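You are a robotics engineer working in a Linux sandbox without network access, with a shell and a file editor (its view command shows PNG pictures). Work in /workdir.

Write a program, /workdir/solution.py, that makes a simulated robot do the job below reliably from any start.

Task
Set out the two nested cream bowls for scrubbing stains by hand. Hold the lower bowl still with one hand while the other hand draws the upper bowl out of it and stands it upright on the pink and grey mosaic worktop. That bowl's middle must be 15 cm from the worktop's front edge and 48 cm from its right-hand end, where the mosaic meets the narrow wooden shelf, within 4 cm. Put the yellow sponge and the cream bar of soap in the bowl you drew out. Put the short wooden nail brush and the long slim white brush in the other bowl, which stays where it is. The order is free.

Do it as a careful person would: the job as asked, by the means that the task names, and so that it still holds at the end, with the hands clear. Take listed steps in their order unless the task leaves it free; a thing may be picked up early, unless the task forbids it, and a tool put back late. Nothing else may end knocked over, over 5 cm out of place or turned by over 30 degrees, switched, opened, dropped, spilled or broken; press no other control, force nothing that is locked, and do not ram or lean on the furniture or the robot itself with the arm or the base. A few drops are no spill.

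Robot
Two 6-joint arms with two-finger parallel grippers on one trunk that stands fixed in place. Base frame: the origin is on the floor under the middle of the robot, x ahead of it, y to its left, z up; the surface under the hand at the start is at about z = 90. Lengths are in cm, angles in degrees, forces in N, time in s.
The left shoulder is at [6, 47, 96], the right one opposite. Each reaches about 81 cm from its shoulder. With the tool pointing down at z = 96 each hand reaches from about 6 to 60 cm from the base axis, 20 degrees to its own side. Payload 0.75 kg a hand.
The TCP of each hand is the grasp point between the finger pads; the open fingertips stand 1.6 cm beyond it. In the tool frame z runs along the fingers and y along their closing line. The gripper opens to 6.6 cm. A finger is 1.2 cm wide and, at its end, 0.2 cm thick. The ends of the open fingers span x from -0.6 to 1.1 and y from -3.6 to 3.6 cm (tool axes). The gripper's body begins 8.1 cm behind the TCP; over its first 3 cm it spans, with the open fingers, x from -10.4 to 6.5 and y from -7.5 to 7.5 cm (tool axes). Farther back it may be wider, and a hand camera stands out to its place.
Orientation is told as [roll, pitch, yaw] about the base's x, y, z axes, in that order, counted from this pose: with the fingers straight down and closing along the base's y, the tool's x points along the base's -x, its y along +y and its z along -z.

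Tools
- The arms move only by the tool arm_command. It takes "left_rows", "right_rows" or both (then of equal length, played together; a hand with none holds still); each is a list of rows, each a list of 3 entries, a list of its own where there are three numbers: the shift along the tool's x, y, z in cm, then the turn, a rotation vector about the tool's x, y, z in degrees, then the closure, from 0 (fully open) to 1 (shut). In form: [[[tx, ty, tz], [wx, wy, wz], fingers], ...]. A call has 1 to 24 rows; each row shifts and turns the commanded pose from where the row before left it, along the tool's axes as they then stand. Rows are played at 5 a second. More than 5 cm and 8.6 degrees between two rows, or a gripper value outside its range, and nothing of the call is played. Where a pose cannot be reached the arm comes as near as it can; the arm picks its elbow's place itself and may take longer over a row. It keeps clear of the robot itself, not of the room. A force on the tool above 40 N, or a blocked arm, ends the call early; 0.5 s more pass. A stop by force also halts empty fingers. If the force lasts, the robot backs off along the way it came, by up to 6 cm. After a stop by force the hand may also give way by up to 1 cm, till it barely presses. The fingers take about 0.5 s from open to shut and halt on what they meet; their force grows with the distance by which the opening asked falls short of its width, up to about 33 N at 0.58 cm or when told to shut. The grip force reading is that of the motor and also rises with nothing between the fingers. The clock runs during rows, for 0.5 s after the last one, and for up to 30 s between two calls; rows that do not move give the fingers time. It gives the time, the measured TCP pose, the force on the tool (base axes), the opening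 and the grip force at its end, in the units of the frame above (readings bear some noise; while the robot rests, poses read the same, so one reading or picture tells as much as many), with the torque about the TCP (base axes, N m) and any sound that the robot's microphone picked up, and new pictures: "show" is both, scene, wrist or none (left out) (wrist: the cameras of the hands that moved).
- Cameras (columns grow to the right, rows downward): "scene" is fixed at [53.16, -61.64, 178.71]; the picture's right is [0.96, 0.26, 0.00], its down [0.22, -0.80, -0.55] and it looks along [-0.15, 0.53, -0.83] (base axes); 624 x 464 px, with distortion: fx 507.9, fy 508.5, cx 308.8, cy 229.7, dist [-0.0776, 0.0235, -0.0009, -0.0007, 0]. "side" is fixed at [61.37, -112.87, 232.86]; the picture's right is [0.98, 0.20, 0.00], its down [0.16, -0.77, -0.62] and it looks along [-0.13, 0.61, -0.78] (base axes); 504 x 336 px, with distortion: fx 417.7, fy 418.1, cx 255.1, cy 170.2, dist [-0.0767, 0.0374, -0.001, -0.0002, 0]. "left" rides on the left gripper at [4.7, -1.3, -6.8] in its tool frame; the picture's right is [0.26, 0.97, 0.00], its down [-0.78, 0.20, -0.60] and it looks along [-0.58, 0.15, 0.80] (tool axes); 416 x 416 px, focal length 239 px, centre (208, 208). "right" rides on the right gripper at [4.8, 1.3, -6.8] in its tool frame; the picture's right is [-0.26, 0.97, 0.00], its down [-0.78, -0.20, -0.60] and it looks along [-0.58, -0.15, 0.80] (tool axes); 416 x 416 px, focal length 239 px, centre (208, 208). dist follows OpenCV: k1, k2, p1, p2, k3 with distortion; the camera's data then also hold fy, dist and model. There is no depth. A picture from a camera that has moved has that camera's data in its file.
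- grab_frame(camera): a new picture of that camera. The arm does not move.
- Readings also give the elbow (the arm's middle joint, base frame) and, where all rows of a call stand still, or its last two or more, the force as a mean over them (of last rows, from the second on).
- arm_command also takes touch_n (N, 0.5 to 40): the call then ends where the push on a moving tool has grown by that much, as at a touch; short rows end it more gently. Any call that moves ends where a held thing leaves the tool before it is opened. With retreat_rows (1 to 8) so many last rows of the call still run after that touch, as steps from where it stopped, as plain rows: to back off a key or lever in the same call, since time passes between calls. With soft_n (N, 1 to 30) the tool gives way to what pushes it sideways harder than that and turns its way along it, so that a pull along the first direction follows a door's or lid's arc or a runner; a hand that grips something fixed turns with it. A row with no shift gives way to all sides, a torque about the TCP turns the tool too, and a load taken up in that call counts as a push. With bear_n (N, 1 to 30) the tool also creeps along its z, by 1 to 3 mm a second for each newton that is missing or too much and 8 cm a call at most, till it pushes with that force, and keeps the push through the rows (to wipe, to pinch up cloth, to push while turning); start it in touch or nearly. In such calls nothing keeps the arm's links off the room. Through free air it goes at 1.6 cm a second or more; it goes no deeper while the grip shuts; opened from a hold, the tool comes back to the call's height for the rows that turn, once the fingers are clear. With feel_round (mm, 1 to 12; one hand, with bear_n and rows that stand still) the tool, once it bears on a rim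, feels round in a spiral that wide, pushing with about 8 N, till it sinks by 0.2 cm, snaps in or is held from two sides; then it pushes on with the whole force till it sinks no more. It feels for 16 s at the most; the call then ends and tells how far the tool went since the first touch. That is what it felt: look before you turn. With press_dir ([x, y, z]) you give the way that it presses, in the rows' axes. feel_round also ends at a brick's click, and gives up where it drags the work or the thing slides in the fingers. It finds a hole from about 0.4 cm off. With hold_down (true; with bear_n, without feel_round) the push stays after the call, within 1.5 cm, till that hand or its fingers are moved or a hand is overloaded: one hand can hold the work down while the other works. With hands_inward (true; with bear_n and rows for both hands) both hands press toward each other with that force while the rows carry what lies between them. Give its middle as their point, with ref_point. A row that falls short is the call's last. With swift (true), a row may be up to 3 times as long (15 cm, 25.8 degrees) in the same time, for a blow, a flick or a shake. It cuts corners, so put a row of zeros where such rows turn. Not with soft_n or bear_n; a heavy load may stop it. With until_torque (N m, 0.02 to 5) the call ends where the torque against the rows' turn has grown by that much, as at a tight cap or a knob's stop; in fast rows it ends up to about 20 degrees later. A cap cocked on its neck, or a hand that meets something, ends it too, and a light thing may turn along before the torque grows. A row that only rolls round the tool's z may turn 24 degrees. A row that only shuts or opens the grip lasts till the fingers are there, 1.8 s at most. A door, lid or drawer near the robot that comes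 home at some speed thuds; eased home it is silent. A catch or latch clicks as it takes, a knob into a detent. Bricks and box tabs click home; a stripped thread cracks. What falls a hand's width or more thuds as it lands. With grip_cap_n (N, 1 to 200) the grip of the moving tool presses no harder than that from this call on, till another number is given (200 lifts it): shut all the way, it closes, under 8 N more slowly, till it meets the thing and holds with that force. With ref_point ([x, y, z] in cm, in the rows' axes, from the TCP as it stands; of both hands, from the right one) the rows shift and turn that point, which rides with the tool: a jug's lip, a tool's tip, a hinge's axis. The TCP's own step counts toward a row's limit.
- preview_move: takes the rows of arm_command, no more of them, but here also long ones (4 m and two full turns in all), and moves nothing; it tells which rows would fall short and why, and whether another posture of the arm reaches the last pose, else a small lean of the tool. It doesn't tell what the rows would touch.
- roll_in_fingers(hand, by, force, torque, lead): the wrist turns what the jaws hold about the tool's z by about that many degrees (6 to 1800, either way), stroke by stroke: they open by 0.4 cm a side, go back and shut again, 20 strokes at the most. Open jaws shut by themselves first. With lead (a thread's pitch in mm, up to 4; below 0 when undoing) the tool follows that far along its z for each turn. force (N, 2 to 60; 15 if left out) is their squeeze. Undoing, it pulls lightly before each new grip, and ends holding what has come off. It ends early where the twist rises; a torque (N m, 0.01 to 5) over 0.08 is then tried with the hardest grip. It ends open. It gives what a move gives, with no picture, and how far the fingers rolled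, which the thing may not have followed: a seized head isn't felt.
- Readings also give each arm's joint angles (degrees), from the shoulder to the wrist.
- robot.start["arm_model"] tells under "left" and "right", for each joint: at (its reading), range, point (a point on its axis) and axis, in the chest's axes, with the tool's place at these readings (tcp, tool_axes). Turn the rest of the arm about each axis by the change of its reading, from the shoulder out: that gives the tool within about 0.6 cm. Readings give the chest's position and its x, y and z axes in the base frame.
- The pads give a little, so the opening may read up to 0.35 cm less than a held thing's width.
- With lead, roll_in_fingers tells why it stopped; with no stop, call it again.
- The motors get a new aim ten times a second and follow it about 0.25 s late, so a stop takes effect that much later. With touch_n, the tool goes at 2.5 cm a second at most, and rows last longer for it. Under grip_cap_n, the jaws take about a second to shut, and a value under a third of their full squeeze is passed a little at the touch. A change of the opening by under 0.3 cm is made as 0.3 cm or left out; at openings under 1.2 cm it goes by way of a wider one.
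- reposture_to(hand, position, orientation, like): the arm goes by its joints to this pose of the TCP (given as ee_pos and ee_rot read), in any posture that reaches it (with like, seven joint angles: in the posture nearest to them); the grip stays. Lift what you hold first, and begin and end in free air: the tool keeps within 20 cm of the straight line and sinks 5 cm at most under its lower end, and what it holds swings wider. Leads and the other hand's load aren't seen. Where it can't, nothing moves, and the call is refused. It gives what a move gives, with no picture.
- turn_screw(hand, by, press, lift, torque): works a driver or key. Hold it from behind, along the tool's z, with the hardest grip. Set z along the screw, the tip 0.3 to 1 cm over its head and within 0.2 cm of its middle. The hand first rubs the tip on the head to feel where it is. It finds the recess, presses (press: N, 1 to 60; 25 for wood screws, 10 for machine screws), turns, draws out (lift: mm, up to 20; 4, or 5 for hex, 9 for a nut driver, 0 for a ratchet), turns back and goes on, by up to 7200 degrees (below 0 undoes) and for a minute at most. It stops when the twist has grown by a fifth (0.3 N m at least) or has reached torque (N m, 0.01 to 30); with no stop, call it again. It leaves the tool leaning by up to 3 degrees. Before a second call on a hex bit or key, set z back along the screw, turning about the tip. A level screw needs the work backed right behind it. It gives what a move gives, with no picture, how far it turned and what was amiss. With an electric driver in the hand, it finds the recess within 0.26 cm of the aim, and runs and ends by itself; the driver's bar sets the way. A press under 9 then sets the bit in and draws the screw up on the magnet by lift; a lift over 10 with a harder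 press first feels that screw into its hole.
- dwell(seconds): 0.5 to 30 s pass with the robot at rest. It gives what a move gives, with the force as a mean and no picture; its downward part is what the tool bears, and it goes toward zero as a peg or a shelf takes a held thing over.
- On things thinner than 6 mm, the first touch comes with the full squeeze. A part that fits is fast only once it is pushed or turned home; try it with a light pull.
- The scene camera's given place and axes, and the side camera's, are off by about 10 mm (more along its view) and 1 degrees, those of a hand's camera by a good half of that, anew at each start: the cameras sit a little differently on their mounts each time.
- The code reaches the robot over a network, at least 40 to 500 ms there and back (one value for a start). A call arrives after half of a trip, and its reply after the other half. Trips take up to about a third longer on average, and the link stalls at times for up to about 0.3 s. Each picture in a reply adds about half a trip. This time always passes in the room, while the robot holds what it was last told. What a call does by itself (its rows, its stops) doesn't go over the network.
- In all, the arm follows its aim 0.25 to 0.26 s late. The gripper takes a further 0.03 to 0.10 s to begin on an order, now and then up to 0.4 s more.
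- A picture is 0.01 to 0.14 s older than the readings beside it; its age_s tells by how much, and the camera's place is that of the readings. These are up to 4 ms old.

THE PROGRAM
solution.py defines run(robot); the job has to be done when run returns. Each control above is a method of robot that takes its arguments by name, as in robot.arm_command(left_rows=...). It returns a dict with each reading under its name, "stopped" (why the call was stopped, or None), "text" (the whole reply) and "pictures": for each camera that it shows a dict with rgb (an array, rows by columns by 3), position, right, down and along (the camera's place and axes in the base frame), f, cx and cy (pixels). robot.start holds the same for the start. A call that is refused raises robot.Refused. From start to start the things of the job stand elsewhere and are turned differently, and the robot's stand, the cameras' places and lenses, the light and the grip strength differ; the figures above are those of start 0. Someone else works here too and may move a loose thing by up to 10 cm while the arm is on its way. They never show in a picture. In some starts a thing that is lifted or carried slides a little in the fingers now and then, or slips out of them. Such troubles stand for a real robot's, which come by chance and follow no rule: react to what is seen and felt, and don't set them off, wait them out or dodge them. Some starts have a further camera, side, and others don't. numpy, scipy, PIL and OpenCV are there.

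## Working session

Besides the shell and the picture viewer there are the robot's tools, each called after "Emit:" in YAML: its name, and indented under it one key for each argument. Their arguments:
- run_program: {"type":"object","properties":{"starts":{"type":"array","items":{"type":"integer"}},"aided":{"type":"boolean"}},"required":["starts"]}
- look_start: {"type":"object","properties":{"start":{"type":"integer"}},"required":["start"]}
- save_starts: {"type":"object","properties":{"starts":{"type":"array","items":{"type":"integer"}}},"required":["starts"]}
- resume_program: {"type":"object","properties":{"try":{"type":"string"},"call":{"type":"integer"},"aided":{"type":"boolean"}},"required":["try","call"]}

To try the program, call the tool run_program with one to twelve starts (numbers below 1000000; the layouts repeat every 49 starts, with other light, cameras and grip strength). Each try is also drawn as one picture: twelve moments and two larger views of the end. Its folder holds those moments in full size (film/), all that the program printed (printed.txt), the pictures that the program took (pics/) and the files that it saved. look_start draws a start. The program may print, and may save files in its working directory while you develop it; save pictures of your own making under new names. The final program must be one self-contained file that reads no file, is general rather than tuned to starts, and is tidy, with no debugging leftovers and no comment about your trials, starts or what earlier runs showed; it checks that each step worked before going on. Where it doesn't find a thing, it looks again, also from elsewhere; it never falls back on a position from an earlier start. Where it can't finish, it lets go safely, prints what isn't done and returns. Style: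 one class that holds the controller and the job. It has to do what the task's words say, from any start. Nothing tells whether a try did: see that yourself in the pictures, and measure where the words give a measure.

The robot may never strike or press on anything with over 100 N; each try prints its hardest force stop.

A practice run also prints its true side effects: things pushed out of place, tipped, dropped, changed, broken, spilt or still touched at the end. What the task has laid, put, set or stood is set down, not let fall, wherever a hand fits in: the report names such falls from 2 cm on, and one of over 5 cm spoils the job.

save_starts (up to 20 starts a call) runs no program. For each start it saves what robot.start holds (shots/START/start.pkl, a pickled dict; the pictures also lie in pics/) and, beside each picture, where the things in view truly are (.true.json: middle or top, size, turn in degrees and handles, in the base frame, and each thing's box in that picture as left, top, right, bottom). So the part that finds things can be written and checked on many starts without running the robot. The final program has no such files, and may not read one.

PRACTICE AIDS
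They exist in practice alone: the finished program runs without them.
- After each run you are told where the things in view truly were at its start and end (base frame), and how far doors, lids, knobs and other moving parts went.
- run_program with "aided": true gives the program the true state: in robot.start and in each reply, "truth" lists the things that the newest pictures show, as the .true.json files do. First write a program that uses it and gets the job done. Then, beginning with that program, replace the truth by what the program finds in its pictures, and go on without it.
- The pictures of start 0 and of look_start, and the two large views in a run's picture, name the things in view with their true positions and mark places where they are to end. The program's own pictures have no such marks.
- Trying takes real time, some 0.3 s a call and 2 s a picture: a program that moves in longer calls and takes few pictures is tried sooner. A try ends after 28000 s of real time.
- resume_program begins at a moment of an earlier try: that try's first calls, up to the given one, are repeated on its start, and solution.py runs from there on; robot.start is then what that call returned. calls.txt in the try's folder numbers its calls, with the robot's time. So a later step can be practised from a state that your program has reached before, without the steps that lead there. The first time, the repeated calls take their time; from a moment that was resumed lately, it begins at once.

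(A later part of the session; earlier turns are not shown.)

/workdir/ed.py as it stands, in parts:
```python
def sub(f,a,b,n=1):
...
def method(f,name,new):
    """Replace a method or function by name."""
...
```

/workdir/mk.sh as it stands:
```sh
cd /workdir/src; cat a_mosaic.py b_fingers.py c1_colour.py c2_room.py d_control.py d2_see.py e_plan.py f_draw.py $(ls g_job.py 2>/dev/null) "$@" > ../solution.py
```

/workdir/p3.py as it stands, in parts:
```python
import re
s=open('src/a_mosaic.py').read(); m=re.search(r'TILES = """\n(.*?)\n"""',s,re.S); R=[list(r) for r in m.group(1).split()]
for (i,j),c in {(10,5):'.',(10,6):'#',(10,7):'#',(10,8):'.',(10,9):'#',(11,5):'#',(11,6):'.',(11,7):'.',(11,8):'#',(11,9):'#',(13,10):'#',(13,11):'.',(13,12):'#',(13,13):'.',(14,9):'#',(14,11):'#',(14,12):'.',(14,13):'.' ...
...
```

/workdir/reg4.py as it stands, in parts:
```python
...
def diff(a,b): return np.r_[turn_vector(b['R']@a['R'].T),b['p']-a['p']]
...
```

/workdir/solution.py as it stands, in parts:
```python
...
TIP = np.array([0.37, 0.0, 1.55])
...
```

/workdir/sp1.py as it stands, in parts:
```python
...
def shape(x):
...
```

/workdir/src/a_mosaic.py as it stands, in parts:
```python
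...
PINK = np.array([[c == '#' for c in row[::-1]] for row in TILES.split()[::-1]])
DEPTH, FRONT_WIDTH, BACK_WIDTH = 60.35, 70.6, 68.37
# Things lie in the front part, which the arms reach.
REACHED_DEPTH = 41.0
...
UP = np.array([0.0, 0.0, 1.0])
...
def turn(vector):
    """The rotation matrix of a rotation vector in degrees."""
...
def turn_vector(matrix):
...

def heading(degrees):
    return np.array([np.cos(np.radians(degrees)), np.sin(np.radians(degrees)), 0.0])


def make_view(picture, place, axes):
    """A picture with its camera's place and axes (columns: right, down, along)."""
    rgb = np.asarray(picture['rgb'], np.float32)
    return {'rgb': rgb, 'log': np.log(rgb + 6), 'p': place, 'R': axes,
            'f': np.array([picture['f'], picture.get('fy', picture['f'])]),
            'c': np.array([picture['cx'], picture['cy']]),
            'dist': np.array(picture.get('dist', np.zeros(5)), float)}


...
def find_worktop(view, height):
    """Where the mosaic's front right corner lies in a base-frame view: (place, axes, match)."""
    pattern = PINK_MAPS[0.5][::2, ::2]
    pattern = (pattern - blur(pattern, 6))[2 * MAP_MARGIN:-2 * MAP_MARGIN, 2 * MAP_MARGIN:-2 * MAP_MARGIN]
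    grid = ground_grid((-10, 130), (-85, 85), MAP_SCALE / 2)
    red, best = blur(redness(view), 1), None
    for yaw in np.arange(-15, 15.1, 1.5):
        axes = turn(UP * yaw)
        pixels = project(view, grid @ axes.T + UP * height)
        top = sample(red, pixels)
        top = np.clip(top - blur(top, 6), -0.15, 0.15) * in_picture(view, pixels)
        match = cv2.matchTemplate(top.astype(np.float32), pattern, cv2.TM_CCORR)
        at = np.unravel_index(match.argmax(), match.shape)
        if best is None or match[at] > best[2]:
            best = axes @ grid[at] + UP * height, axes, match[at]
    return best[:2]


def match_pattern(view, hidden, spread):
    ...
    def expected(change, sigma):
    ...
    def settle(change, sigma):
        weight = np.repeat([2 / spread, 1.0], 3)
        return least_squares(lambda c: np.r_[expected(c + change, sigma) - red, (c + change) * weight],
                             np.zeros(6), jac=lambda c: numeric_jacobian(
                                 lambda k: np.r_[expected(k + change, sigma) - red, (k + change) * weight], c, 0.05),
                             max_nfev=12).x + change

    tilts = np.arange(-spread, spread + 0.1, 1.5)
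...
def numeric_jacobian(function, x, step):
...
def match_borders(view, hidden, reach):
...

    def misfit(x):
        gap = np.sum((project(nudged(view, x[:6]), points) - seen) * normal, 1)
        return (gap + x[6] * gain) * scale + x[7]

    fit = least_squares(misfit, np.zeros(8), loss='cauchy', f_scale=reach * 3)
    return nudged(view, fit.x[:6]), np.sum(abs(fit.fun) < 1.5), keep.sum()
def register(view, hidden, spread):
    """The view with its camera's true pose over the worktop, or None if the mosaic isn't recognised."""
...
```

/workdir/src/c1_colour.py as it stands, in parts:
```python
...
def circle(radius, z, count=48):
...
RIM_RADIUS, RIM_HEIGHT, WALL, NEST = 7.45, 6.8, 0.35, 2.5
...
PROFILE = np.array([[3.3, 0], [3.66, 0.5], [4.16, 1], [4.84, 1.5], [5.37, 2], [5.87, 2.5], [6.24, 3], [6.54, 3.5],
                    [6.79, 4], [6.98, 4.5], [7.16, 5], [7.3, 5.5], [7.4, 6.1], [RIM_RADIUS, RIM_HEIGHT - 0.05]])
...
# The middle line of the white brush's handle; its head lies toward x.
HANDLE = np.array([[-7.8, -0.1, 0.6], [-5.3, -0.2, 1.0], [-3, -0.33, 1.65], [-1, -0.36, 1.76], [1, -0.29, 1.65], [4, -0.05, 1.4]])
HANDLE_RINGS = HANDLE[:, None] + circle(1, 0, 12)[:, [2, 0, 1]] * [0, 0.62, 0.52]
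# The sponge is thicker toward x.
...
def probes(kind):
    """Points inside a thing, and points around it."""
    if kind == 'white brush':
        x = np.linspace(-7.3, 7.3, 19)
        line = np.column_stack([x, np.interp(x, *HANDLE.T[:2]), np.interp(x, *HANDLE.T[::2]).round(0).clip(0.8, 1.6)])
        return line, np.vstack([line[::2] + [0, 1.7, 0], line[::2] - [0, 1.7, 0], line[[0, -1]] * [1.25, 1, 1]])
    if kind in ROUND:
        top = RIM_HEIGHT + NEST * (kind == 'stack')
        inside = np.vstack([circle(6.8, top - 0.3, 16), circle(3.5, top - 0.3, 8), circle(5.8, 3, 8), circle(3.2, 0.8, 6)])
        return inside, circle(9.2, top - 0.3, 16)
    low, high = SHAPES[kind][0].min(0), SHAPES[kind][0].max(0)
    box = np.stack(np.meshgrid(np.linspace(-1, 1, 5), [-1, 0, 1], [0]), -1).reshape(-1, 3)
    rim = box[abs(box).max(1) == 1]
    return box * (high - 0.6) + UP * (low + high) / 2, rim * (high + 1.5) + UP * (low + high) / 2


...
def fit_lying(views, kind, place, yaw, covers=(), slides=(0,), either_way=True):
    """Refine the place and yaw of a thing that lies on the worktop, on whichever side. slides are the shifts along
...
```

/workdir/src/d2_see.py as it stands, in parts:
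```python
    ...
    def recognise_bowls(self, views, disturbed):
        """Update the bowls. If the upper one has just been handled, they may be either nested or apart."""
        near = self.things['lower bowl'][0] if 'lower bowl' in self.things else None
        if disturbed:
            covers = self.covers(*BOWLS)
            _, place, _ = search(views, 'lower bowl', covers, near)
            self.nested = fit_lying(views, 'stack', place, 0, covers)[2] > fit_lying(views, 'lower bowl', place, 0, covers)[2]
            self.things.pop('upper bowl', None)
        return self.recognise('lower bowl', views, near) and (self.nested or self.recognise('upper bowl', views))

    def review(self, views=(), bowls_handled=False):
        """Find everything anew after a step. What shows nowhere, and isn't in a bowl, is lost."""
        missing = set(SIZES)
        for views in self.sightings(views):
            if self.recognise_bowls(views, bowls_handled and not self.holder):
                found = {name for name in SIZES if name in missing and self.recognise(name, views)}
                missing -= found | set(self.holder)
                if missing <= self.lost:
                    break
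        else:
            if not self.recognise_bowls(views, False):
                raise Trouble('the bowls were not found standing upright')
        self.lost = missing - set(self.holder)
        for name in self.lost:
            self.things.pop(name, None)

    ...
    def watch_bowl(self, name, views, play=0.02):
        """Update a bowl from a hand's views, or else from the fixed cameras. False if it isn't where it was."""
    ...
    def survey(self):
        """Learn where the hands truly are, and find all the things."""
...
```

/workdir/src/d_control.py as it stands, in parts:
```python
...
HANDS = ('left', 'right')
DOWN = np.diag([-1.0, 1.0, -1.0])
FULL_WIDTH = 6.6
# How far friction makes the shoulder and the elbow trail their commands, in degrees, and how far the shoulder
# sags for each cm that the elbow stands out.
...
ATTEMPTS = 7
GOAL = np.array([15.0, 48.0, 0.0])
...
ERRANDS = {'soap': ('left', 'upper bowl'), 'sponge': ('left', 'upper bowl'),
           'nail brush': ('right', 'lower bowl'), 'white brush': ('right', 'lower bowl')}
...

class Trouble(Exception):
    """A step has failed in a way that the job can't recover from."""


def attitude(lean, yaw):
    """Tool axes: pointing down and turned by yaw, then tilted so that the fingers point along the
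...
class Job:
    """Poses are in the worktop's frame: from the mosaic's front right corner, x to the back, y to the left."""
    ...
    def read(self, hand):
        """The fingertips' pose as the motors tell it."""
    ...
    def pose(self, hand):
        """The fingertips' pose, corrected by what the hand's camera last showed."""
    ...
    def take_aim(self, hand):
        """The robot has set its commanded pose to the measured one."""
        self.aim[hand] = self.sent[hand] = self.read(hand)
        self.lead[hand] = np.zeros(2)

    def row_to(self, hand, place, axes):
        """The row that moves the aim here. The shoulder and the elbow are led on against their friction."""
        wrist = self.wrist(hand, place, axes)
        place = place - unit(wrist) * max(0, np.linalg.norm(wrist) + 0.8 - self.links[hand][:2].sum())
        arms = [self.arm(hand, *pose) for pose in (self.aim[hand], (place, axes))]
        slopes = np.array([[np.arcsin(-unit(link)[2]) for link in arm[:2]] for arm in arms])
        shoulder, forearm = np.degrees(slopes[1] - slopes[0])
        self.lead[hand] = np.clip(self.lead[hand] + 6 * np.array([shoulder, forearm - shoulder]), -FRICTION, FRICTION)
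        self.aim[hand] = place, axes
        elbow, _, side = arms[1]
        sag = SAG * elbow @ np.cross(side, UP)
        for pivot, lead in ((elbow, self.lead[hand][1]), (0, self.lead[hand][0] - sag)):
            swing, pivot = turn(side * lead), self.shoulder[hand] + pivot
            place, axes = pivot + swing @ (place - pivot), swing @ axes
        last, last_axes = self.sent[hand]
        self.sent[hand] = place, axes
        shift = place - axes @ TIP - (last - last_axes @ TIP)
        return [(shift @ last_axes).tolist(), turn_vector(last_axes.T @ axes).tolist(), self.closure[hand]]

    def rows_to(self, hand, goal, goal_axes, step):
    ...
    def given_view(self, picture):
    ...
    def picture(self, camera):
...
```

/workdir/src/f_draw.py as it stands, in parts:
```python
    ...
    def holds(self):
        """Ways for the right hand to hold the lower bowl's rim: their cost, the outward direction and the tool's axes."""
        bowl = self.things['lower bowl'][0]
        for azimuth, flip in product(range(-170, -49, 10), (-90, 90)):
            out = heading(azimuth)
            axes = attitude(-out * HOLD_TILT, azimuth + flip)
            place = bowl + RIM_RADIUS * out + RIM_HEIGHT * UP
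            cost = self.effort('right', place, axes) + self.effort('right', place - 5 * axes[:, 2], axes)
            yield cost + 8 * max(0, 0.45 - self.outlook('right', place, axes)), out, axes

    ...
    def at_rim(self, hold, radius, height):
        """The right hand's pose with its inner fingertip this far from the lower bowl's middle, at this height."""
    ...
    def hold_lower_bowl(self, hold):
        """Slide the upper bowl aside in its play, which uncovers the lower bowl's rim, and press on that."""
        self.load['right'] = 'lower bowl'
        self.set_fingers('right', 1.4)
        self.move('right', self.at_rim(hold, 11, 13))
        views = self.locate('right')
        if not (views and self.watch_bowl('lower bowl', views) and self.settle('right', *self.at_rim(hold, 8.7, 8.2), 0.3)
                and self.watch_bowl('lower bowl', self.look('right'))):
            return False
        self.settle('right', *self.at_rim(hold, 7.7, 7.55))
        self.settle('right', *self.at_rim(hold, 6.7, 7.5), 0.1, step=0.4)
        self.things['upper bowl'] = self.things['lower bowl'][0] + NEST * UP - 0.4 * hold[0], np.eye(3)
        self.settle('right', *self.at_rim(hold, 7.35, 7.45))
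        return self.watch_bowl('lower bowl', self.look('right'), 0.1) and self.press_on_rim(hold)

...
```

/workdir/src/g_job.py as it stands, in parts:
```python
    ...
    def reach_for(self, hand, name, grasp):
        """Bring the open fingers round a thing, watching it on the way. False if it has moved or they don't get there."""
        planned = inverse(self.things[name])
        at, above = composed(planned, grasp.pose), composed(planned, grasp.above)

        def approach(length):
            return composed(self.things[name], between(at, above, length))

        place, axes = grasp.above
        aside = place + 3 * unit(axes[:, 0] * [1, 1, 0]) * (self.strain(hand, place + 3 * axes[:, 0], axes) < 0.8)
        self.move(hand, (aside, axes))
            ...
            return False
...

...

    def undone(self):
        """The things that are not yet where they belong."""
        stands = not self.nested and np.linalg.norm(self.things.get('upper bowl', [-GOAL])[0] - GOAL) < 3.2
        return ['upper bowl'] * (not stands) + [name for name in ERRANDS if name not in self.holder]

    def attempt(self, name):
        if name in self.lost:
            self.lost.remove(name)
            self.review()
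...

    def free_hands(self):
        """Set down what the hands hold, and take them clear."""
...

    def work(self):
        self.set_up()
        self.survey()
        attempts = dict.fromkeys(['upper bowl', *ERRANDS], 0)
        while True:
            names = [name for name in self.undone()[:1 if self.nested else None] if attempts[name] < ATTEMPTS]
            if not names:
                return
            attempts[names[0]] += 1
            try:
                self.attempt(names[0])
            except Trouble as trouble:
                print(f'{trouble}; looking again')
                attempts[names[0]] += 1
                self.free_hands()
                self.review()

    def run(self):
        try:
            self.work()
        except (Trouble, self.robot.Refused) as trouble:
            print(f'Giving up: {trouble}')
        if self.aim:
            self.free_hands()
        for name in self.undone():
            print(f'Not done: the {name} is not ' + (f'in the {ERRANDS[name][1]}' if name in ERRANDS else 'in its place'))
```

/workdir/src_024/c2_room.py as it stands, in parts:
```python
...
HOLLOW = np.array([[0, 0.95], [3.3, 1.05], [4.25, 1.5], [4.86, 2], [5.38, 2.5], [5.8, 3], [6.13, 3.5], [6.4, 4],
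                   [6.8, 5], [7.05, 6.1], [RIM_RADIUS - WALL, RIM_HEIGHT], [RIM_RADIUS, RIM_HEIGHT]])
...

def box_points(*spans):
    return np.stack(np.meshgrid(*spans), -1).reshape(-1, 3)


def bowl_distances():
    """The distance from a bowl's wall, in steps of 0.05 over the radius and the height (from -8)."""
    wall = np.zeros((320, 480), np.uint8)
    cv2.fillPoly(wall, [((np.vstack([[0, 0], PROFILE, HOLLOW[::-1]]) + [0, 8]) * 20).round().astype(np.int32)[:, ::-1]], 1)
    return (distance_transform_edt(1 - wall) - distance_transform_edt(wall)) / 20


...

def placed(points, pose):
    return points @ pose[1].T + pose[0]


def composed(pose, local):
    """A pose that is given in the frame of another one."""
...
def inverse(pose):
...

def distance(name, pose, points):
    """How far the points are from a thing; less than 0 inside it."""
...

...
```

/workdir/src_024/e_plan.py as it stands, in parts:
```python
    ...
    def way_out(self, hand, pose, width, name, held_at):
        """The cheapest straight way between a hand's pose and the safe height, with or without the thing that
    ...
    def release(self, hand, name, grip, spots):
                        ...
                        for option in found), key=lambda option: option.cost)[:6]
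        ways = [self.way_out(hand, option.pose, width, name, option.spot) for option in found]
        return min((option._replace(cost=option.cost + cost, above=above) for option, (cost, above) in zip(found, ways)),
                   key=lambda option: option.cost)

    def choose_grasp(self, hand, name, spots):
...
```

```bash
cd /workdir && cat > p4.py <<'E'
from ed import *
import glob,re
s=open('src/a_mosaic.py').read()
open('src/a_mosaic.py','w').write('''"""Set out two nested bowls on a mosaic worktop, and put a sponge, a bar of soap and two brushes into them.

The mosaic serves as a map: every picture is matched to its tile pattern, which gives the camera's true pose and so
that of the hand. The things are found by their colour, and placed by fitting their shapes to their outlines.
Lengths are in cm and angles in degrees. A pose is a pair of a place and axes (as columns).
"""
'''+s)
sub('c1_colour.py',"HANDLE = np.array([[-7.8, -0.1, 0.6], [-5.3, -0.2, 1.0], [-3, -0.33, 1.65], [-1, -0.36, 1.76], [1, -0.29, 1.65], [4, -0.05, 1.4]])",
"HANDLE = np.array([[-7.8, -0.1, 0.6], [-5.3, -0.2, 1.0], [-3, -0.33, 1.65], [-1, -0.36, 1.76], [1, -0.29, 1.65],\n                   [4, -0.05, 1.4]])")
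sub('c1_colour.py',"""        top = RIM_HEIGHT + NEST * (kind == 'stack')
        inside = np.vstack([circle(6.8, top - 0.3, 16), circle(3.5, top - 0.3, 8), circle(5.8, 3, 8), circle(3.2, 0.8, 6)])
        return inside, circle(9.2, top - 0.3, 16)
""","""        brim = RIM_HEIGHT + NEST * (kind == 'stack') - 0.3
        inside = np.vstack([circle(6.8, brim, 16), circle(3.5, brim, 8), circle(5.8, 3, 8), circle(3.2, 0.8, 6)])
        return inside, circle(9.2, brim, 16)
""")
sub('c2_room.py',"""    cv2.fillPoly(wall, [((np.vstack([[0, 0], PROFILE, HOLLOW[::-1]]) + [0, 8]) * 20).round().astype(np.int32)[:, ::-1]], 1)
""","""    section = (np.vstack([[0, 0], PROFILE, HOLLOW[::-1]]) + [0, 8]) * 20
    cv2.fillPoly(wall, [section.round().astype(np.int32)[:, ::-1]], 1)
""")
sub('d2_see.py',"""            self.nested = fit_lying(views, 'stack', place, 0, covers)[2] > fit_lying(views, 'lower bowl', place, 0, covers)[2]
""","""            as_stack, as_bowl = (fit_lying(views, kind, place, 0, covers)[2] for kind in ('stack', 'lower bowl'))
            self.nested = as_stack > as_bowl
""")
sub('e_plan.py',"""        ways = [self.way_out(hand, option.pose, width, name, option.spot) for option in found]
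        return min((option._replace(cost=option.cost + cost, above=above) for option, (cost, above) in zip(found, ways)),
                   key=lambda option: option.cost)
""","""        ways = [self.way_out(hand, option.pose, width, name, option.spot) for option in found]
        found = [option._replace(cost=option.cost + cost, above=above) for option, (cost, above) in zip(found, ways)]
        return min(found, key=lambda option: option.cost)
""")
sub('f_draw.py',"""their cost, the outward direction and the tool's axes.""","""their cost, outward direction and tool axes.""")
sub('f_draw.py',"""        if not (views and self.watch_bowl('lower bowl', views) and self.settle('right', *self.at_rim(hold, 8.7, 8.2), 0.3)
""","""        if not (views and self.watch_bowl('lower bowl', views)
                and self.settle('right', *self.at_rim(hold, 8.7, 8.2), 0.3)
""")
sub('g_job.py',"Bring the open fingers round a thing, watching it on the way. False if it has moved or they don't get there.","Bring the open fingers round a thing, watching it on the way. False if it moves or they don't get there.")
sub('d_control.py','''class Trouble(Exception):
    """A step has failed in a way that the job can't recover from."""


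''','')
method('d_control.py','set_up','''
    def place_camera(self, name, picture):
        """Find a fixed camera's pose over the worktop. The first one also gives the worktop's frame."""
        if not self.fixed:
            self.origin, self.axes = np.zeros(3), np.eye(3)
            self.origin, self.axes = find_worktop(self.given_view(picture), WORKTOP_HEIGHT)
        given = self.given_view(picture)
        view = register(given, np.zeros(given['rgb'].shape[:2], bool), 3)
        if view is None or view['agreeing'] < 200:
            return False
        if not self.fixed:
            yaw = turn_vector(self.axes @ given['R'] @ view['R'].T)[2]
            self.axes = turn(UP * yaw * (abs(yaw) > 3))
            self.origin[:2] = (picture['position'] - self.axes @ view['p'])[:2]
        self.fixed[name] = view['p'], view['R']
        return True

    def set_up(self):
        """Find the worktop in the fixed cameras' pictures, and the arms in its frame."""
        start = self.robot.start
        for name in ('scene', 'side'):
            if name in start['pictures'] and not self.place_camera(name, start['pictures'][name]):
                self.place_camera(name, self.picture(name))
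        if not self.fixed:
            raise Trouble('the mosaic worktop was not found')
        chest, chest_axes = np.array(start['chest position']), np.array(start['chest axes'])
        for hand in HANDS:
            model = start['arm_model'][hand]
            joints = np.array([model['point'][1], model['point'][3], model['point'][5], model['tcp']])
            self.shoulder[hand] = (chest + joints[0] @ chest_axes - self.origin) @ self.axes
            self.links[hand] = np.linalg.norm(np.diff(joints, axis=0), axis=1)
            self.take_aim(hand)
''')
sub('a_mosaic.py',"DEPTH, FRONT_WIDTH, BACK_WIDTH = 60.35, 70.6, 68.37\n","DEPTH, FRONT_WIDTH, BACK_WIDTH, WORKTOP_HEIGHT = 60.35, 70.6, 68.37, 90.0\n")
sub('a_mosaic.py',"lies in a base-frame view: (place, axes, match).","lies in a base-frame view, as a pose.")
method('g_job.py','undone','''
    def undone(self):
        """The things that are not yet where they belong."""
        stands = ('upper bowl' in self.things and not self.nested
                  and np.linalg.norm(self.things['upper bowl'][0] - GOAL) < 3.2)
        return ([] if stands else ['upper bowl']) + [name for name in ERRANDS if name not in self.holder]
''')
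sub('g_job.py',"""    def attempt(self, name):
""","""    def attempt(self, name):
        \"\"\"One step toward having a thing in its place: to look for it, to bring it, or to clear that place.\"\"\"
""")
method('g_job.py','work','''
    def work(self):
        """Go on while something is undone and has attempts left. Nothing goes into the bowls while they are nested."""
        self.set_up()
        self.survey()
        attempts = dict.fromkeys(['upper bowl', *ERRANDS], 0)
        while True:
            names = [name for name in (['upper bowl'] if self.nested else self.undone()) if attempts[name] < ATTEMPTS]
            if not names:
                return
            attempts[names[0]] += 1
            try:
                self.attempt(names[0])
            except (RuntimeError, ValueError, self.robot.Refused) as trouble:
                print(f'Looking again: {trouble}')
                attempts[names[0]] += 1
                self.free_hands()
                self.review(bowls_handled=names[0] == 'upper bowl')
''')
method('g_job.py','run','''
    def run(self):
        """Do the job. However that ends, leave the hands empty and clear, and tell what is not done."""
        try:
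            self.work()
        except Exception as trouble:
            print(f'Giving up: {trouble}')
        if self.aim:
            self.free_hands()
        for name in self.undone():
            where = f'in the {ERRANDS[name][1]}' if name in ERRANDS else 'in its place'
            print(f'Not done: the {name} is not {where}')


def run(robot):
    Job(robot).run()
''')
for f in glob.glob('src/[a-g]*.py'):
    s=open(f).read(); open(f,'w').write(s.replace('raise Trouble(','raise RuntimeError('))
E
python p4.py && sh mk.sh && grep -n Trouble solution.py; awk 'length>120' solution.py; python unused.py; tail -60 solution.py
```

```text
unused ['_', '__init__']
1732 lines
                  and np.linalg.norm(self.things['upper bowl'][0] - GOAL) < 3.2)
        return ([] if stands else ['upper bowl']) + [name for name in ERRANDS if name not in self.holder]

    def attempt(self, name):
        """One step toward having a thing in its place: to look for it, to bring it, or to clear that place."""
        if name in self.lost:
            self.lost.remove(name)
            self.review()
        elif name in ERRANDS:
            self.bring(name, ERRANDS[name][1])
        elif np.linalg.norm(self.choose_goal() - GOAL) > 2.8:
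            loose = [name for name in SIZES if name in self.things and name not in self.holder]
            self.bring(min(loose, key=lambda name: distance(name, self.things[name], GOAL)))
        else:
            self.move_upper_bowl()

    def free_hands(self):
        """Set down what the hands hold, and take them clear."""
        for hand in HANDS:
            if self.grip[hand]:
                height = placed(SKINS[self.load[hand]], self.things[self.load[hand]])[:, 2].min()
                self.lower(hand, self.pose(hand)[0] - height * UP)
            if self.load[hand]:
                self.let_go(hand, min(self.width(hand) + 1.5, FULL_WIDTH))
                self.withdraw(hand, 3)
            self.park(hand)

    def work(self):
        """Go on while something is undone and has attempts left. Nothing goes into the bowls while they are nested."""
        self.set_up()
        self.survey()
        attempts = dict.fromkeys(['upper bowl', *ERRANDS], 0)
        while True:
            names = [name for name in (['upper bowl'] if self.nested else self.undone()) if attempts[name] < ATTEMPTS]
            if not names:
                return
            attempts[names[0]] += 1
            try:
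                self.attempt(names[0])
            except (RuntimeError, ValueError, self.robot.Refused) as trouble:
                print(f'Looking again: {trouble}')
                attempts[names[0]] += 1
                self.free_hands()
                self.review(bowls_handled=names[0] == 'upper bowl')

    def run(self):
        """Do the job. However that ends, leave the hands empty and clear, and tell what is not done."""
        try:
            self.work()
        except Exception as trouble:
            print(f'Giving up: {trouble}')
        if self.aim:
            self.free_hands()
        for name in self.undone():
            where = f'in the {ERRANDS[name][1]}' if name in ERRANDS else 'in its place'
            print(f'Not done: the {name} is not {where}')


def run(robot):
    Job(robot).run()
```

```bash
cd /workdir && cat > p5.py <<'E'
from ed import *
sub('d_control.py',"""        self.aim[hand] = self.sent[hand] = self.read(hand)
        self.lead[hand] = np.zeros(2)
""","""        place, axes = self.aim[hand] = self.read(hand)
        self.sent[hand], self.lead[hand] = (place - axes @ TIP, axes), np.zeros(2)
""")
sub('d_control.py',"""        last, last_axes = self.sent[hand]
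        self.sent[hand] = place, axes
        shift = place - axes @ TIP - (last - last_axes @ TIP)
        return [(shift @ last_axes).tolist(), turn_vector(last_axes.T @ axes).tolist(), self.closure[hand]]
""","""        shift, swing = composed(inverse(self.sent[hand]), (place - axes @ TIP, axes))
        shift, swing = limited(shift, ROW_SHIFT), limited(turn_vector(swing), ROW_TURN)
        self.sent[hand] = composed(self.sent[hand], (shift, turn(swing)))
        return [shift.tolist(), swing.tolist(), self.closure[hand]]
""")
sub('d_control.py',"FULL_WIDTH = 6.6\n","FULL_WIDTH, ROW_SHIFT, ROW_TURN = 6.6, 4.9, 8.5\n")
sub('a_mosaic.py',"def heading(degrees):","def limited(v, length):\n    return v * length / max(length, np.linalg.norm(v))\n\n\ndef heading(degrees):")
# the pose helpers belong to the geometry
s=open('src/c2_room.py').read(); a=s.index('def placed('); b=s.index('def distance(name'); block=s[a:b]; s=s[:a]+s[b:]
a=s.index('def box_points('); b=s.index('def bowl_distances('); block=s[a:b]+block; s=s[:a]+s[b:]
open('src/c2_room.py','w').write(s)
sub('a_mosaic.py',"def make_view(picture",block+"# ---------------------------------------------------------------- cameras\n\ndef make_view(picture")
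sub('a_mosaic.py',"""        weight = np.repeat([2 / spread, 1.0], 3)
        return least_squares(lambda c: np.r_[expected(c + change, sigma) - red, (c + change) * weight],
                             np.zeros(6), jac=lambda c: numeric_jacobian(
                                 lambda k: np.r_[expected(k + change, sigma) - red, (k + change) * weight], c, 0.05),
                             max_nfev=12).x + change
""","""        def misfit(x):
            return np.r_[expected(change + x, sigma) - red, (change + x) * np.repeat([2 / spread, 1.0], 3)]

        return change + least_squares(misfit, np.zeros(6), lambda x: numeric_jacobian(misfit, x, 0.05), max_nfev=12).x
""")
E
python p5.py && sh mk.sh && awk 'length>120' solution.py; python unused.py; sed -n 1,150p solution.py
```

```text
unused ['_', '__init__']
1737 lines
"""Set out two nested bowls on a mosaic worktop, and put a sponge, a bar of soap and two brushes into them.

The mosaic serves as a map: every picture is matched to its tile pattern, which gives the camera's true pose and so
that of the hand. The things are found by their colour, and placed by fitting their shapes to their outlines.
Lengths are in cm and angles in degrees. A pose is a pair of a place and axes (as columns).
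"""
from collections import namedtuple
from functools import lru_cache
from itertools import product

import cv2
import numpy as np
from scipy.ndimage import distance_transform_edt, map_coordinates
from scipy.optimize import least_squares
from scipy.spatial import cKDTree
from scipy.spatial.transform import Rotation

# The mosaic as seen from the robot: '#' is a pink tile, '.' a grey one.
TILES = """
.##..#.###.##.##.#.#..#
.##.#.#..##.#.#.##.#..#
.##.#.#.######...##.###
..#.#.#.##.#..#.#.#.##.
.###.#####.#...######.#
###..##.###.##..#.##.#.
#.#..##.#.#.#.###.#.###
###.#.####.#..#.##.#.#.
.##.#.##.##.#.#.##.####
#.##.##.###.###.#.##.##
#..##.##.##.#.##.#.#.#.
##.#.#..##.#.#..##.#.##
.#.#.##..#.##.#..#.#.#.
.#..#####.#.#..###.##.#
##.##..#.#.#...#.##.#..
#####.#.###...###.#.#..
#.####.#.#.#.###.#.#.#.
#.##.###..#.###.#...##.
.#.###.##.##.#.####.#.#
###.#.##...#...###.#.##
"""
PINK = np.array([[c == '#' for c in row[::-1]] for row in TILES.split()[::-1]])
DEPTH, FRONT_WIDTH, BACK_WIDTH, WORKTOP_HEIGHT = 60.35, 70.6, 68.37, 90.0
# Things lie in the front part, which the arms reach.
REACHED_DEPTH = 41.0
GROUT = 0.45
MAP_SCALE, MAP_MARGIN = 4, 12
UP = np.array([0.0, 0.0, 1.0])


# ---------------------------------------------------------------- geometry

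def turn(vector):
    """The rotation matrix of a rotation vector in degrees."""
    return Rotation.from_rotvec(vector, degrees=True).as_matrix()


def turn_vector(matrix):
    return Rotation.from_matrix(matrix).as_rotvec(degrees=True)


def unit(v):
    return np.asarray(v, float) / np.linalg.norm(v)


def limited(v, length):
    return v * length / max(length, np.linalg.norm(v))


def heading(degrees):
    return np.array([np.cos(np.radians(degrees)), np.sin(np.radians(degrees)), 0.0])


def box_points(*spans):
    return np.stack(np.meshgrid(*spans), -1).reshape(-1, 3)


def placed(points, pose):
    return points @ pose[1].T + pose[0]


def composed(pose, local):
    """A pose that is given in the frame of another one."""
    return placed(local[0], pose), pose[1] @ local[1]


def inverse(pose):
    return -pose[0] @ pose[1], pose[1].T


def between(start, end, length):
    """The pose that lies this far from start on the straight way to end."""
    return start[0] + length * unit(end[0] - start[0]), start[1]


# ---------------------------------------------------------------- cameras

def make_view(picture, place, axes):
    """A picture with its camera's place and axes (columns: right, down, along)."""
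    rgb = np.asarray(picture['rgb'], np.float32)
    return {'rgb': rgb, 'log': np.log(rgb + 6), 'p': place, 'R': axes,
            'f': np.array([picture['f'], picture.get('fy', picture['f'])]),
            'c': np.array([picture['cx'], picture['cy']]),
            'dist': np.array(picture.get('dist', np.zeros(5)), float)}


def project(view, points):
    d = (np.asarray(points, float) - view['p']) @ view['R']
    xy = np.clip(d[..., :2] / np.maximum(d[..., 2:], 1e-3), -1.5, 1.5)
    if view['dist'].any():
        k1, k2, p1, p2, k3 = view['dist']
        x, y = xy[..., 0], xy[..., 1]
        r = x * x + y * y
        g = 1 + r * (k1 + r * (k2 + r * k3))
        xy = np.stack([x * g + 2 * p1 * x * y + p2 * (r + 2 * x * x),
                       y * g + p1 * (r + 2 * y * y) + 2 * p2 * x * y], -1)
    return xy * view['f'] + view['c']


def rays(view, pixels):
    """Directions through the pixels, in the camera's axes."""
    xy = (np.asarray(pixels, float).reshape(-1, 2) - view['c']) / view['f']
    if view['dist'].any():
        xy = cv2.undistortPoints(xy[:, None], np.eye(3), view['dist'])[:, 0]
    return np.column_stack([xy, np.ones(len(xy))])


def on_plane(view, directions, z=0.0):
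    d = directions @ view['R'].T
    return view['p'] + d * ((z - view['p'][2]) / np.minimum(d[..., 2], -1e-3))[..., None]


def nudged(view, change):
    """The view turned by change[:3] and shifted by change[3:]."""
    return {**view, 'R': turn(change[:3]) @ view['R'], 'p': view['p'] + change[3:]}


def sample(image, pixels):
    return map_coordinates(image, [pixels[..., 1], pixels[..., 0]], order=1, mode='nearest')


def in_picture(view, pixels, margin=2):
    size = np.array(view['rgb'].shape[1::-1])
    return np.all((pixels > margin) & (pixels < size - 1 - margin), -1)


def blur(image, sigma):
    return cv2.GaussianBlur(image, (0, 0), sigma)


# ---------------------------------------------------------------- the mosaic
```

```bash
cd /workdir && cp solution.py clean_026.py && sh mk.sh x_dev.py && python -c "import solution"
```

```text
(no output)
```

Emit:
run_program:
  starts: [98,100,112,118,120,122,124,125,126,129,134,136]
  aided: true

```text
start 98: the program ran to its end; ended at 323 s after 233 calls; force stops 0; side effects: none; picture: runs/026_start98/film.png
truly, at the start (base frame, cm): cereal bowl middle [37.7, -6.0, 93.4], turned -90.0 degrees; cereal bowl middle [37.7, -6.0, 95.9], turned -108.0 degrees; mosaic worktop top [49.0, -1.0, 90.0], turned -90.0 degrees; nail brush middle [38.6, -30.1, 91.7], turned 24.0 degrees; stain brush middle [47.8, -24.6, 91.3], turned 178.0 degrees; sponge middle [51.0, 11.5, 91.4]; soap bar middle [34.7, 30.9, 91.0], turned 67.0 degrees
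truly, at the end (base frame, cm): cereal bowl middle [37.6, -6.0, 93.4], turned -91.0 degrees; cereal bowl middle [36.4, 13.6, 93.4], turned -109.0 degrees; mosaic worktop top [49.0, -1.0, 90.0], turned -90.0 degrees; nail brush middle [37.6, -6.6, 93.6], turned 0.0 degrees; stain brush middle [38.2, -7.4, 96.2], turned 16.0 degrees; sponge middle [37.0, 13.8, 95.2]; soap bar middle [36.4, 13.6, 92.8], turned 30.0 degrees
truly, parts that move: tap lever turns from 0 (shut) to 90 (open) degrees: 0 at the start, 0 to 0 on the way, 0 at the end; tap spout turns from 0 (shut) to 40 (open) degrees: 0 at the start, 0 to 0 on the way, 0 at the end

start 100: the program ran to its end; ended at 333 s after 221 calls; force stops 0; side effects: none; picture: runs/026_start100/film.png
truly, at the start (base frame, cm): cereal bowl middle [43.1, -1.0, 93.4], turned -90.0 degrees; cereal bowl middle [43.1, -1.0, 95.9], turned -108.0 degrees; mosaic worktop top [54.0, 4.0, 90.0], turned -90.0 degrees; nail brush middle [52.0, -27.3, 91.7], turned -164.0 degrees; stain brush middle [32.7, -21.4, 91.3], turned 171.0 degrees; sponge middle [56.0, 16.5, 91.4]; soap bar middle [52.4, 34.3, 91.0], turned -71.0 degrees
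truly, at the end (base frame, cm): cereal bowl middle [43.4, -0.7, 93.4], turned -93.0 degrees; cereal bowl middle [41.5, 18.7, 93.4], turned -112.0 degrees; mosaic worktop top [54.0, 4.0, 90.0], turned -90.0 degrees; nail brush middle [43.5, -1.0, 93.5], turned -135.0 degrees; stain brush middle [44.7, 1.2, 96.5], turned 85.0 degrees; sponge middle [41.3, 18.2, 95.2]; soap bar middle [41.6, 18.7, 92.8], turned -75.0 degrees
truly, parts that move: tap lever turns from 0 (shut) to 90 (open) degrees: 0 at the start, 0 to 0 on the way, 0 at the end

start 112: the program ran to its end; ended at 334 s after 212 calls; force stops 0; side effects: none; picture: runs/026_start112/film.png
truly, at the start (base frame, cm): cereal bowl middle [48.3, 4.0, 93.4], turned -90.0 degrees; cereal bowl middle [48.3, 4.0, 95.9], turned -108.0 degrees; mosaic worktop top [59.0, 9.0, 90.0], turned -90.0 degrees; nail brush middle [57.6, -9.8, 91.7], turned 166.0 degrees; stain brush middle [46.8, -22.4, 91.3], turned 89.0 degrees; sponge middle [61.0, 21.5, 91.4]; soap bar middle [48.0, 40.9, 91.0], turned 96.0 degrees
truly, at the end (base frame, cm): cereal bowl middle [49.3, 4.8, 93.4], turned -76.0 degrees; cereal bowl middle [46.6, 23.7, 93.4], turned -107.0 degrees; mosaic worktop top [59.0, 9.0, 90.0], turned -90.0 degrees; nail brush middle [48.9, 4.4, 93.5], turned -135.0 degrees; stain brush middle [50.0, 6.5, 96.9], turned 104.0 degrees; sponge middle [46.6, 23.6, 95.2]; soap bar middle [46.6, 23.7, 92.8], turned 91.0 degrees
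truly, parts that move: washer start button slides from 0 (shut) to 2 (open) mm: -0 at the start, -0 to -0 on the way, -0 at the end; tap lever turns from 0 (shut) to 90 (open) degrees: 0 at the start, 0 to 0 on the way, 0 at the end; tap spout turns from 0 (shut) to 40 (open) degrees: 0 at the start, 0 to 0 on the way, 0 at the end

start 118: the program ran to its end; ended at 298 s after 219 calls; force stops 0; side effects: none; picture: runs/026_start118/film.png
truly, at the start (base frame, cm): cereal bowl middle [43.3, -6.0, 93.4], turned -90.0 degrees; cereal bowl middle [43.3, -6.0, 95.9], turned -108.0 degrees; mosaic worktop top [54.0, -1.0, 90.0], turned -90.0 degrees; nail brush middle [52.6, -22.6, 91.7], turned 88.0 degrees; stain brush middle [35.6, -30.2, 91.3], turned 71.0 degrees; sponge middle [56.0, 11.5, 91.4]; soap bar middle [39.7, 27.6, 91.0], turned 124.0 degrees
truly, at the end (base frame, cm): cereal bowl middle [43.5, -5.7, 93.4], turned -92.0 degrees; cereal bowl middle [41.5, 13.6, 93.4], turned -106.0 degrees; mosaic worktop top [54.0, -1.0, 90.0], turned -90.0 degrees; nail brush middle [43.9, -6.0, 93.6], turned 44.0 degrees; stain brush middle [44.9, -3.8, 96.3], turned 90.0 degrees; sponge middle [41.0, 13.2, 95.2]; soap bar middle [41.6, 13.6, 92.8], turned 29.0 degrees
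truly, parts that move: tap lever turns from 0 (shut) to 90 (open) degrees: 0 at the start, 0 to 0 on the way, 0 at the end; tap spout turns from 0 (shut) to 40 (open) degrees: 0 at the start, 0 to 0 on the way, 0 at the end

start 120: the program ran to its end; ended at 317 s after 228 calls; force stops 0; side effects: none; picture: runs/026_start120/film.png
truly, at the start (base frame, cm): cereal bowl middle [37.9, -11.0, 93.4], turned -90.0 degrees; cereal bowl middle [37.9, -11.0, 95.9], turned -108.0 degrees; mosaic worktop top [49.0, -6.0, 90.0], turned -90.0 degrees; nail brush middle [47.5, -26.0, 91.7], turned 25.0 degrees; stain brush middle [38.2, -32.1, 91.3], turned -90.0 degrees; sponge middle [51.0, 6.5, 91.4]; soap bar middle [48.1, 23.1, 91.0], turned -112.0 degrees; tap spout middle [70.5, 49.1, 114.8], turned to 0.0 degrees (shut 0.0, open 40.0)
truly, at the end (base frame, cm): cereal bowl middle [38.2, -10.7, 93.4], turned -94.0 degrees; cereal bowl middle [36.6, 8.4, 93.4], turned -105.0 degrees; mosaic worktop top [49.0, -6.0, 90.0], turned -90.0 degrees; nail brush middle [38.1, -11.1, 93.5], turned -4.0 degrees; stain brush middle [35.5, -9.7, 96.2], turned -72.0 degrees; sponge middle [39.4, 9.9, 98.1]; soap bar middle [36.7, 8.4, 92.8], turned -149.0 degrees
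truly, parts that move: tap spout turns from 0 (shut) to 40 (open) degrees: 0 at the start, 0 to 0 on the way, 0 at the end; tap lever turns from 0 (shut) to 90 (open) degrees: 0 at the start, 0 to 0 on the way, 0 at the end

start 122: the program ran to its end; ended at 293 s after 213 calls; force stops 0; side effects: none; picture: runs/026_start122/film.png
truly, at the start (base frame, cm): cereal bowl middle [37.3, -6.0, 93.4], turned -90.0 degrees; cereal bowl middle [37.3, -6.0, 95.9], turned -108.0 degrees; mosaic worktop top [49.0, -1.0, 90.0], turned -90.0 degrees; nail brush middle [49.7, -29.9, 91.7], turned -40.0 degrees; stain brush middle [32.2, -31.6, 91.3], turned 73.0 degrees; sponge middle [51.0, 11.5, 91.4]; soap bar middle [42.6, 27.5, 91.0], turned -90.0 degrees; tap spout middle [70.5, 54.1, 114.8], turned to 0.0 degrees (shut 0.0, open 40.0)
truly, at the end (base frame, cm): cereal bowl middle [37.2, -5.7, 93.4], turned -90.0 degrees; cereal bowl middle [36.6, 13.9, 93.4], turned -109.0 degrees; mosaic worktop top [49.0, -1.0, 90.0], turned -90.0 degrees; nail brush middle [37.3, -6.3, 93.6], turned 16.0 degrees; stain brush middle [39.5, -4.7, 96.1], turned 76.0 degrees; sponge middle [36.3, 14.2, 95.2]; soap bar middle [36.6, 14.0, 92.8], turned -90.0 degrees; soap box lid middle [65.5, -46.2, 90.4], turned -90.0 degrees
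truly, parts that move: tap spout turns from 0 (shut) to 40 (open) degrees: 0 at the start, 0 to 0 on the way, 0 at the end; tap lever turns from 0 (shut) to 90 (open) degrees: 0 at the start, 0 to 0 on the way, 0 at the end

start 124: the program ran to its end; ended at 313 s after 211 calls; force stops 0; side effects: none; picture: runs/026_start124/film.png
truly, at the start (base frame, cm): cereal bowl middle [39.2, -1.0, 93.4], turned -90.0 degrees; cereal bowl middle [39.2, -1.0, 95.9], turned -108.0 degrees; mosaic worktop top [49.0, 4.0, 90.0], turned -90.0 degrees; nail brush middle [54.8, -19.3, 91.7], turned -80.0 degrees; stain brush middle [40.9, -23.3, 91.3], turned -117.0 degrees; sponge middle [51.0, 16.5, 91.4]; soap bar middle [30.6, 35.0, 91.0], turned 4.0 degrees; soap box lid middle [65.5, -41.2, 90.4], turned -90.0 degrees
truly, at the end (base frame, cm): cereal bowl middle [39.2, -0.7, 93.4], turned -90.0 degrees; cereal bowl middle [37.0, 18.3, 93.4], turned -106.0 degrees; mosaic worktop top [49.0, 4.0, 90.0], turned -90.0 degrees; nail brush middle [39.4, -1.1, 93.6], turned -135.0 degrees; stain brush middle [40.8, 1.4, 96.3], turned 83.0 degrees; sponge middle [37.0, 19.0, 95.3]
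truly, parts that move: tap lever turns from 0 (shut) to 90 (open) degrees: 0 at the start, 0 to 0 on the way, 0 at the end; tap spout turns from 0 (shut) to 40 (open) degrees: 0 at the start, 0 to 0 on the way, 0 at the end; worktop light switch turns from 0 (shut) to 12 (open) degrees: 0 at the start, 0 to 0 on the way, 0 at the end

start 125: the program ran to its end; ended at 375 s after 219 calls; force stops 0; side effects: none; picture: runs/026_start125/film.png
truly, at the start (base frame, cm): cereal bowl middle [42.9, -1.0, 93.4], turned -90.0 degrees; cereal bowl middle [42.9, -1.0, 95.9], turned -108.0 degrees; mosaic worktop top [54.0, 4.0, 90.0], turned -90.0 degrees; nail brush middle [55.9, -2.6, 91.7], turned -94.0 degrees; stain brush middle [54.7, -24.2, 91.3], turned -39.0 degrees; sponge middle [56.0, 16.5, 91.4]; soap bar middle [35.3, 33.2, 91.0], turned 65.0 degrees
truly, at the end (base frame, cm): cereal bowl middle [42.8, -0.8, 93.4], turned -92.0 degrees; cereal bowl middle [41.1, 18.4, 93.4], turned -111.0 degrees; mosaic worktop top [54.0, 4.0, 90.0], turned -90.0 degrees; nail brush middle [42.2, -1.0, 93.4], turned -160.0 degrees; stain brush middle [42.8, -2.4, 96.7], turned -17.0 degrees; sponge middle [40.7, 19.4, 95.2]; soap bar middle [41.0, 18.1, 92.8], turned 29.0 degrees

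start 126: the program ran to its end; ended at 378 s after 231 calls; force stops 0; side effects: none; picture: runs/026_start126/film.png
truly, at the start (base frame, cm): cereal bowl middle [44.0, -11.0, 93.4], turned -90.0 degrees; cereal bowl middle [44.0, -11.0, 95.9], turned -108.0 degrees; mosaic worktop top [54.0, -6.0, 90.0], turned -90.0 degrees; nail brush middle [58.3, -28.6, 91.7], turned -3.0 degrees; stain brush middle [31.9, -32.7, 91.3], turned 18.0 degrees; sponge middle [56.0, 6.5, 91.4]; soap bar middle [50.8, 21.8, 91.0], turned -82.0 degrees
truly, at the end (base frame, cm): cereal bowl middle [44.1, -10.7, 93.4], turned -93.0 degrees; cereal bowl middle [41.7, 8.3, 93.4], turned -108.0 degrees; mosaic worktop top [54.0, -6.0, 90.0], turned -90.0 degrees; nail brush middle [44.1, -11.1, 93.5], turned -1.0 degrees; stain brush middle [43.4, -11.9, 96.3], turned -26.0 degrees; sponge middle [41.8, 8.6, 95.2]; soap bar middle [41.8, 8.2, 92.8], turned -150.0 degrees
truly, parts that move: tap spout turns from 0 (shut) to 40 (open) degrees: 0 at the start, 0 to 0 on the way, 0 at the end; tap lever turns from 0 (shut) to 90 (open) degrees: 0 at the start, 0 to 0 on the way, 0 at the end

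start 129: the program ran to its end; ended at 332 s after 207 calls; force stops 0; side effects: none; picture: runs/026_start129/film.png
truly, at the start (base frame, cm): cereal bowl middle [41.0, -6.0, 93.4], turned -90.0 degrees; cereal bowl middle [41.0, -6.0, 95.9], turned -108.0 degrees; mosaic worktop top [49.0, -1.0, 90.0], turned -90.0 degrees; nail brush middle [53.7, -21.4, 91.7], turned -178.0 degrees; stain brush middle [25.8, -20.2, 91.3], turned 24.0 degrees; sponge middle [51.0, 11.5, 91.4]; soap bar middle [46.5, 29.4, 91.0], turned 158.0 degrees
truly, at the end (base frame, cm): cereal bowl middle [41.0, -5.7, 93.4], turned -90.0 degrees; cereal bowl middle [36.4, 12.8, 93.4], turned -108.0 degrees; mosaic worktop top [49.0, -1.0, 90.0], turned -90.0 degrees; nail brush middle [41.3, -6.1, 93.6], turned -151.0 degrees; stain brush middle [43.2, -4.0, 96.1], turned 89.0 degrees; sponge middle [36.8, 12.9, 95.3]; soap bar middle [36.4, 12.7, 92.8], turned 105.0 degrees; soap box lid middle [65.5, -46.2, 90.4], turned -90.0 degrees
truly, parts that move: tap lever turns from 0 (shut) to 90 (open) degrees: 0 at the start, 0 to 0 on the way, 0 at the end; tap spout turns from 0 (shut) to 40 (open) degrees: 0 at the start, 0 to 0 on the way, 0 at the end

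start 134: the program ran to its end; ended at 344 s after 215 calls; force stops 0; side effects: none; picture: runs/026_start134/film.png
truly, at the start (base frame, cm): cereal bowl middle [38.9, -11.0, 93.4], turned -90.0 degrees; cereal bowl middle [38.9, -11.0, 95.9], turned -108.0 degrees; mosaic worktop top [49.0, -6.0, 90.0], turned -90.0 degrees; nail brush middle [38.1, -36.5, 91.7], turned 180.0 degrees; stain brush middle [46.3, -27.9, 91.3], turned -98.0 degrees; sponge middle [51.0, 6.5, 91.4]; soap bar middle [32.8, 24.0, 91.0], turned -71.0 degrees; tap spout middle [70.5, 49.1, 114.8], turned to 0.0 degrees (shut 0.0, open 40.0)
truly, at the end (base frame, cm): cereal bowl middle [38.9, -10.6, 93.4], turned -91.0 degrees; cereal bowl middle [37.0, 8.3, 93.4], turned -106.0 degrees; mosaic worktop top [49.0, -6.0, 90.0], turned -90.0 degrees; nail brush middle [39.2, -11.3, 93.6], turned -166.0 degrees; stain brush middle [41.1, -9.7, 96.2], turned 45.0 degrees; sponge middle [36.5, 8.5, 95.2]; soap bar middle [37.3, 8.3, 92.8], turned -150.0 degrees
truly, parts that move: tap spout turns from 0 (shut) to 40 (open) degrees: 0 at the start, 0 to 0 on the way, 0 at the end; tap lever turns from 0 (shut) to 90 (open) degrees: 0 at the start, 0 to 0 on the way, 0 at the end

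start 136: the program ran to its end; ended at 356 s after 228 calls; force stops 0; side effects: none; picture: runs/026_start136/film.png
truly, at the start (base frame, cm): cereal bowl middle [37.8, -6.0, 93.4], turned -90.0 degrees; cereal bowl middle [37.8, -6.0, 95.9], turned -108.0 degrees; mosaic worktop top [49.0, -1.0, 90.0], turned -90.0 degrees; nail brush middle [39.9, -29.4, 91.7], turned 109.0 degrees; stain brush middle [28.9, -25.3, 91.3], turned -138.0 degrees; sponge middle [51.0, 11.5, 91.4]; soap bar middle [39.4, 28.5, 91.0], turned 65.0 degrees
truly, at the end (base frame, cm): cereal bowl middle [37.7, -5.6, 93.4], turned -91.0 degrees; cereal bowl middle [36.7, 13.9, 93.4], turned -110.0 degrees; mosaic worktop top [49.0, -1.0, 90.0], turned -90.0 degrees; nail brush middle [38.2, -5.7, 93.5], turned 60.0 degrees; stain brush middle [38.5, -3.7, 96.4], turned 102.0 degrees; sponge middle [35.9, 14.2, 95.2]; soap bar middle [36.7, 13.9, 92.8], turned 105.0 degrees; soap box lid middle [65.5, -46.2, 90.4], turned -90.0 degrees
truly, parts that move: tap lever turns from 0 (shut) to 90 (open) degrees: 0 at the start, 0 to 0 on the way, 0 at the end; tap spout turns from 0 (shut) to 40 (open) degrees: 0 at the start, 0 to 0 on the way, 0 at the end
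```

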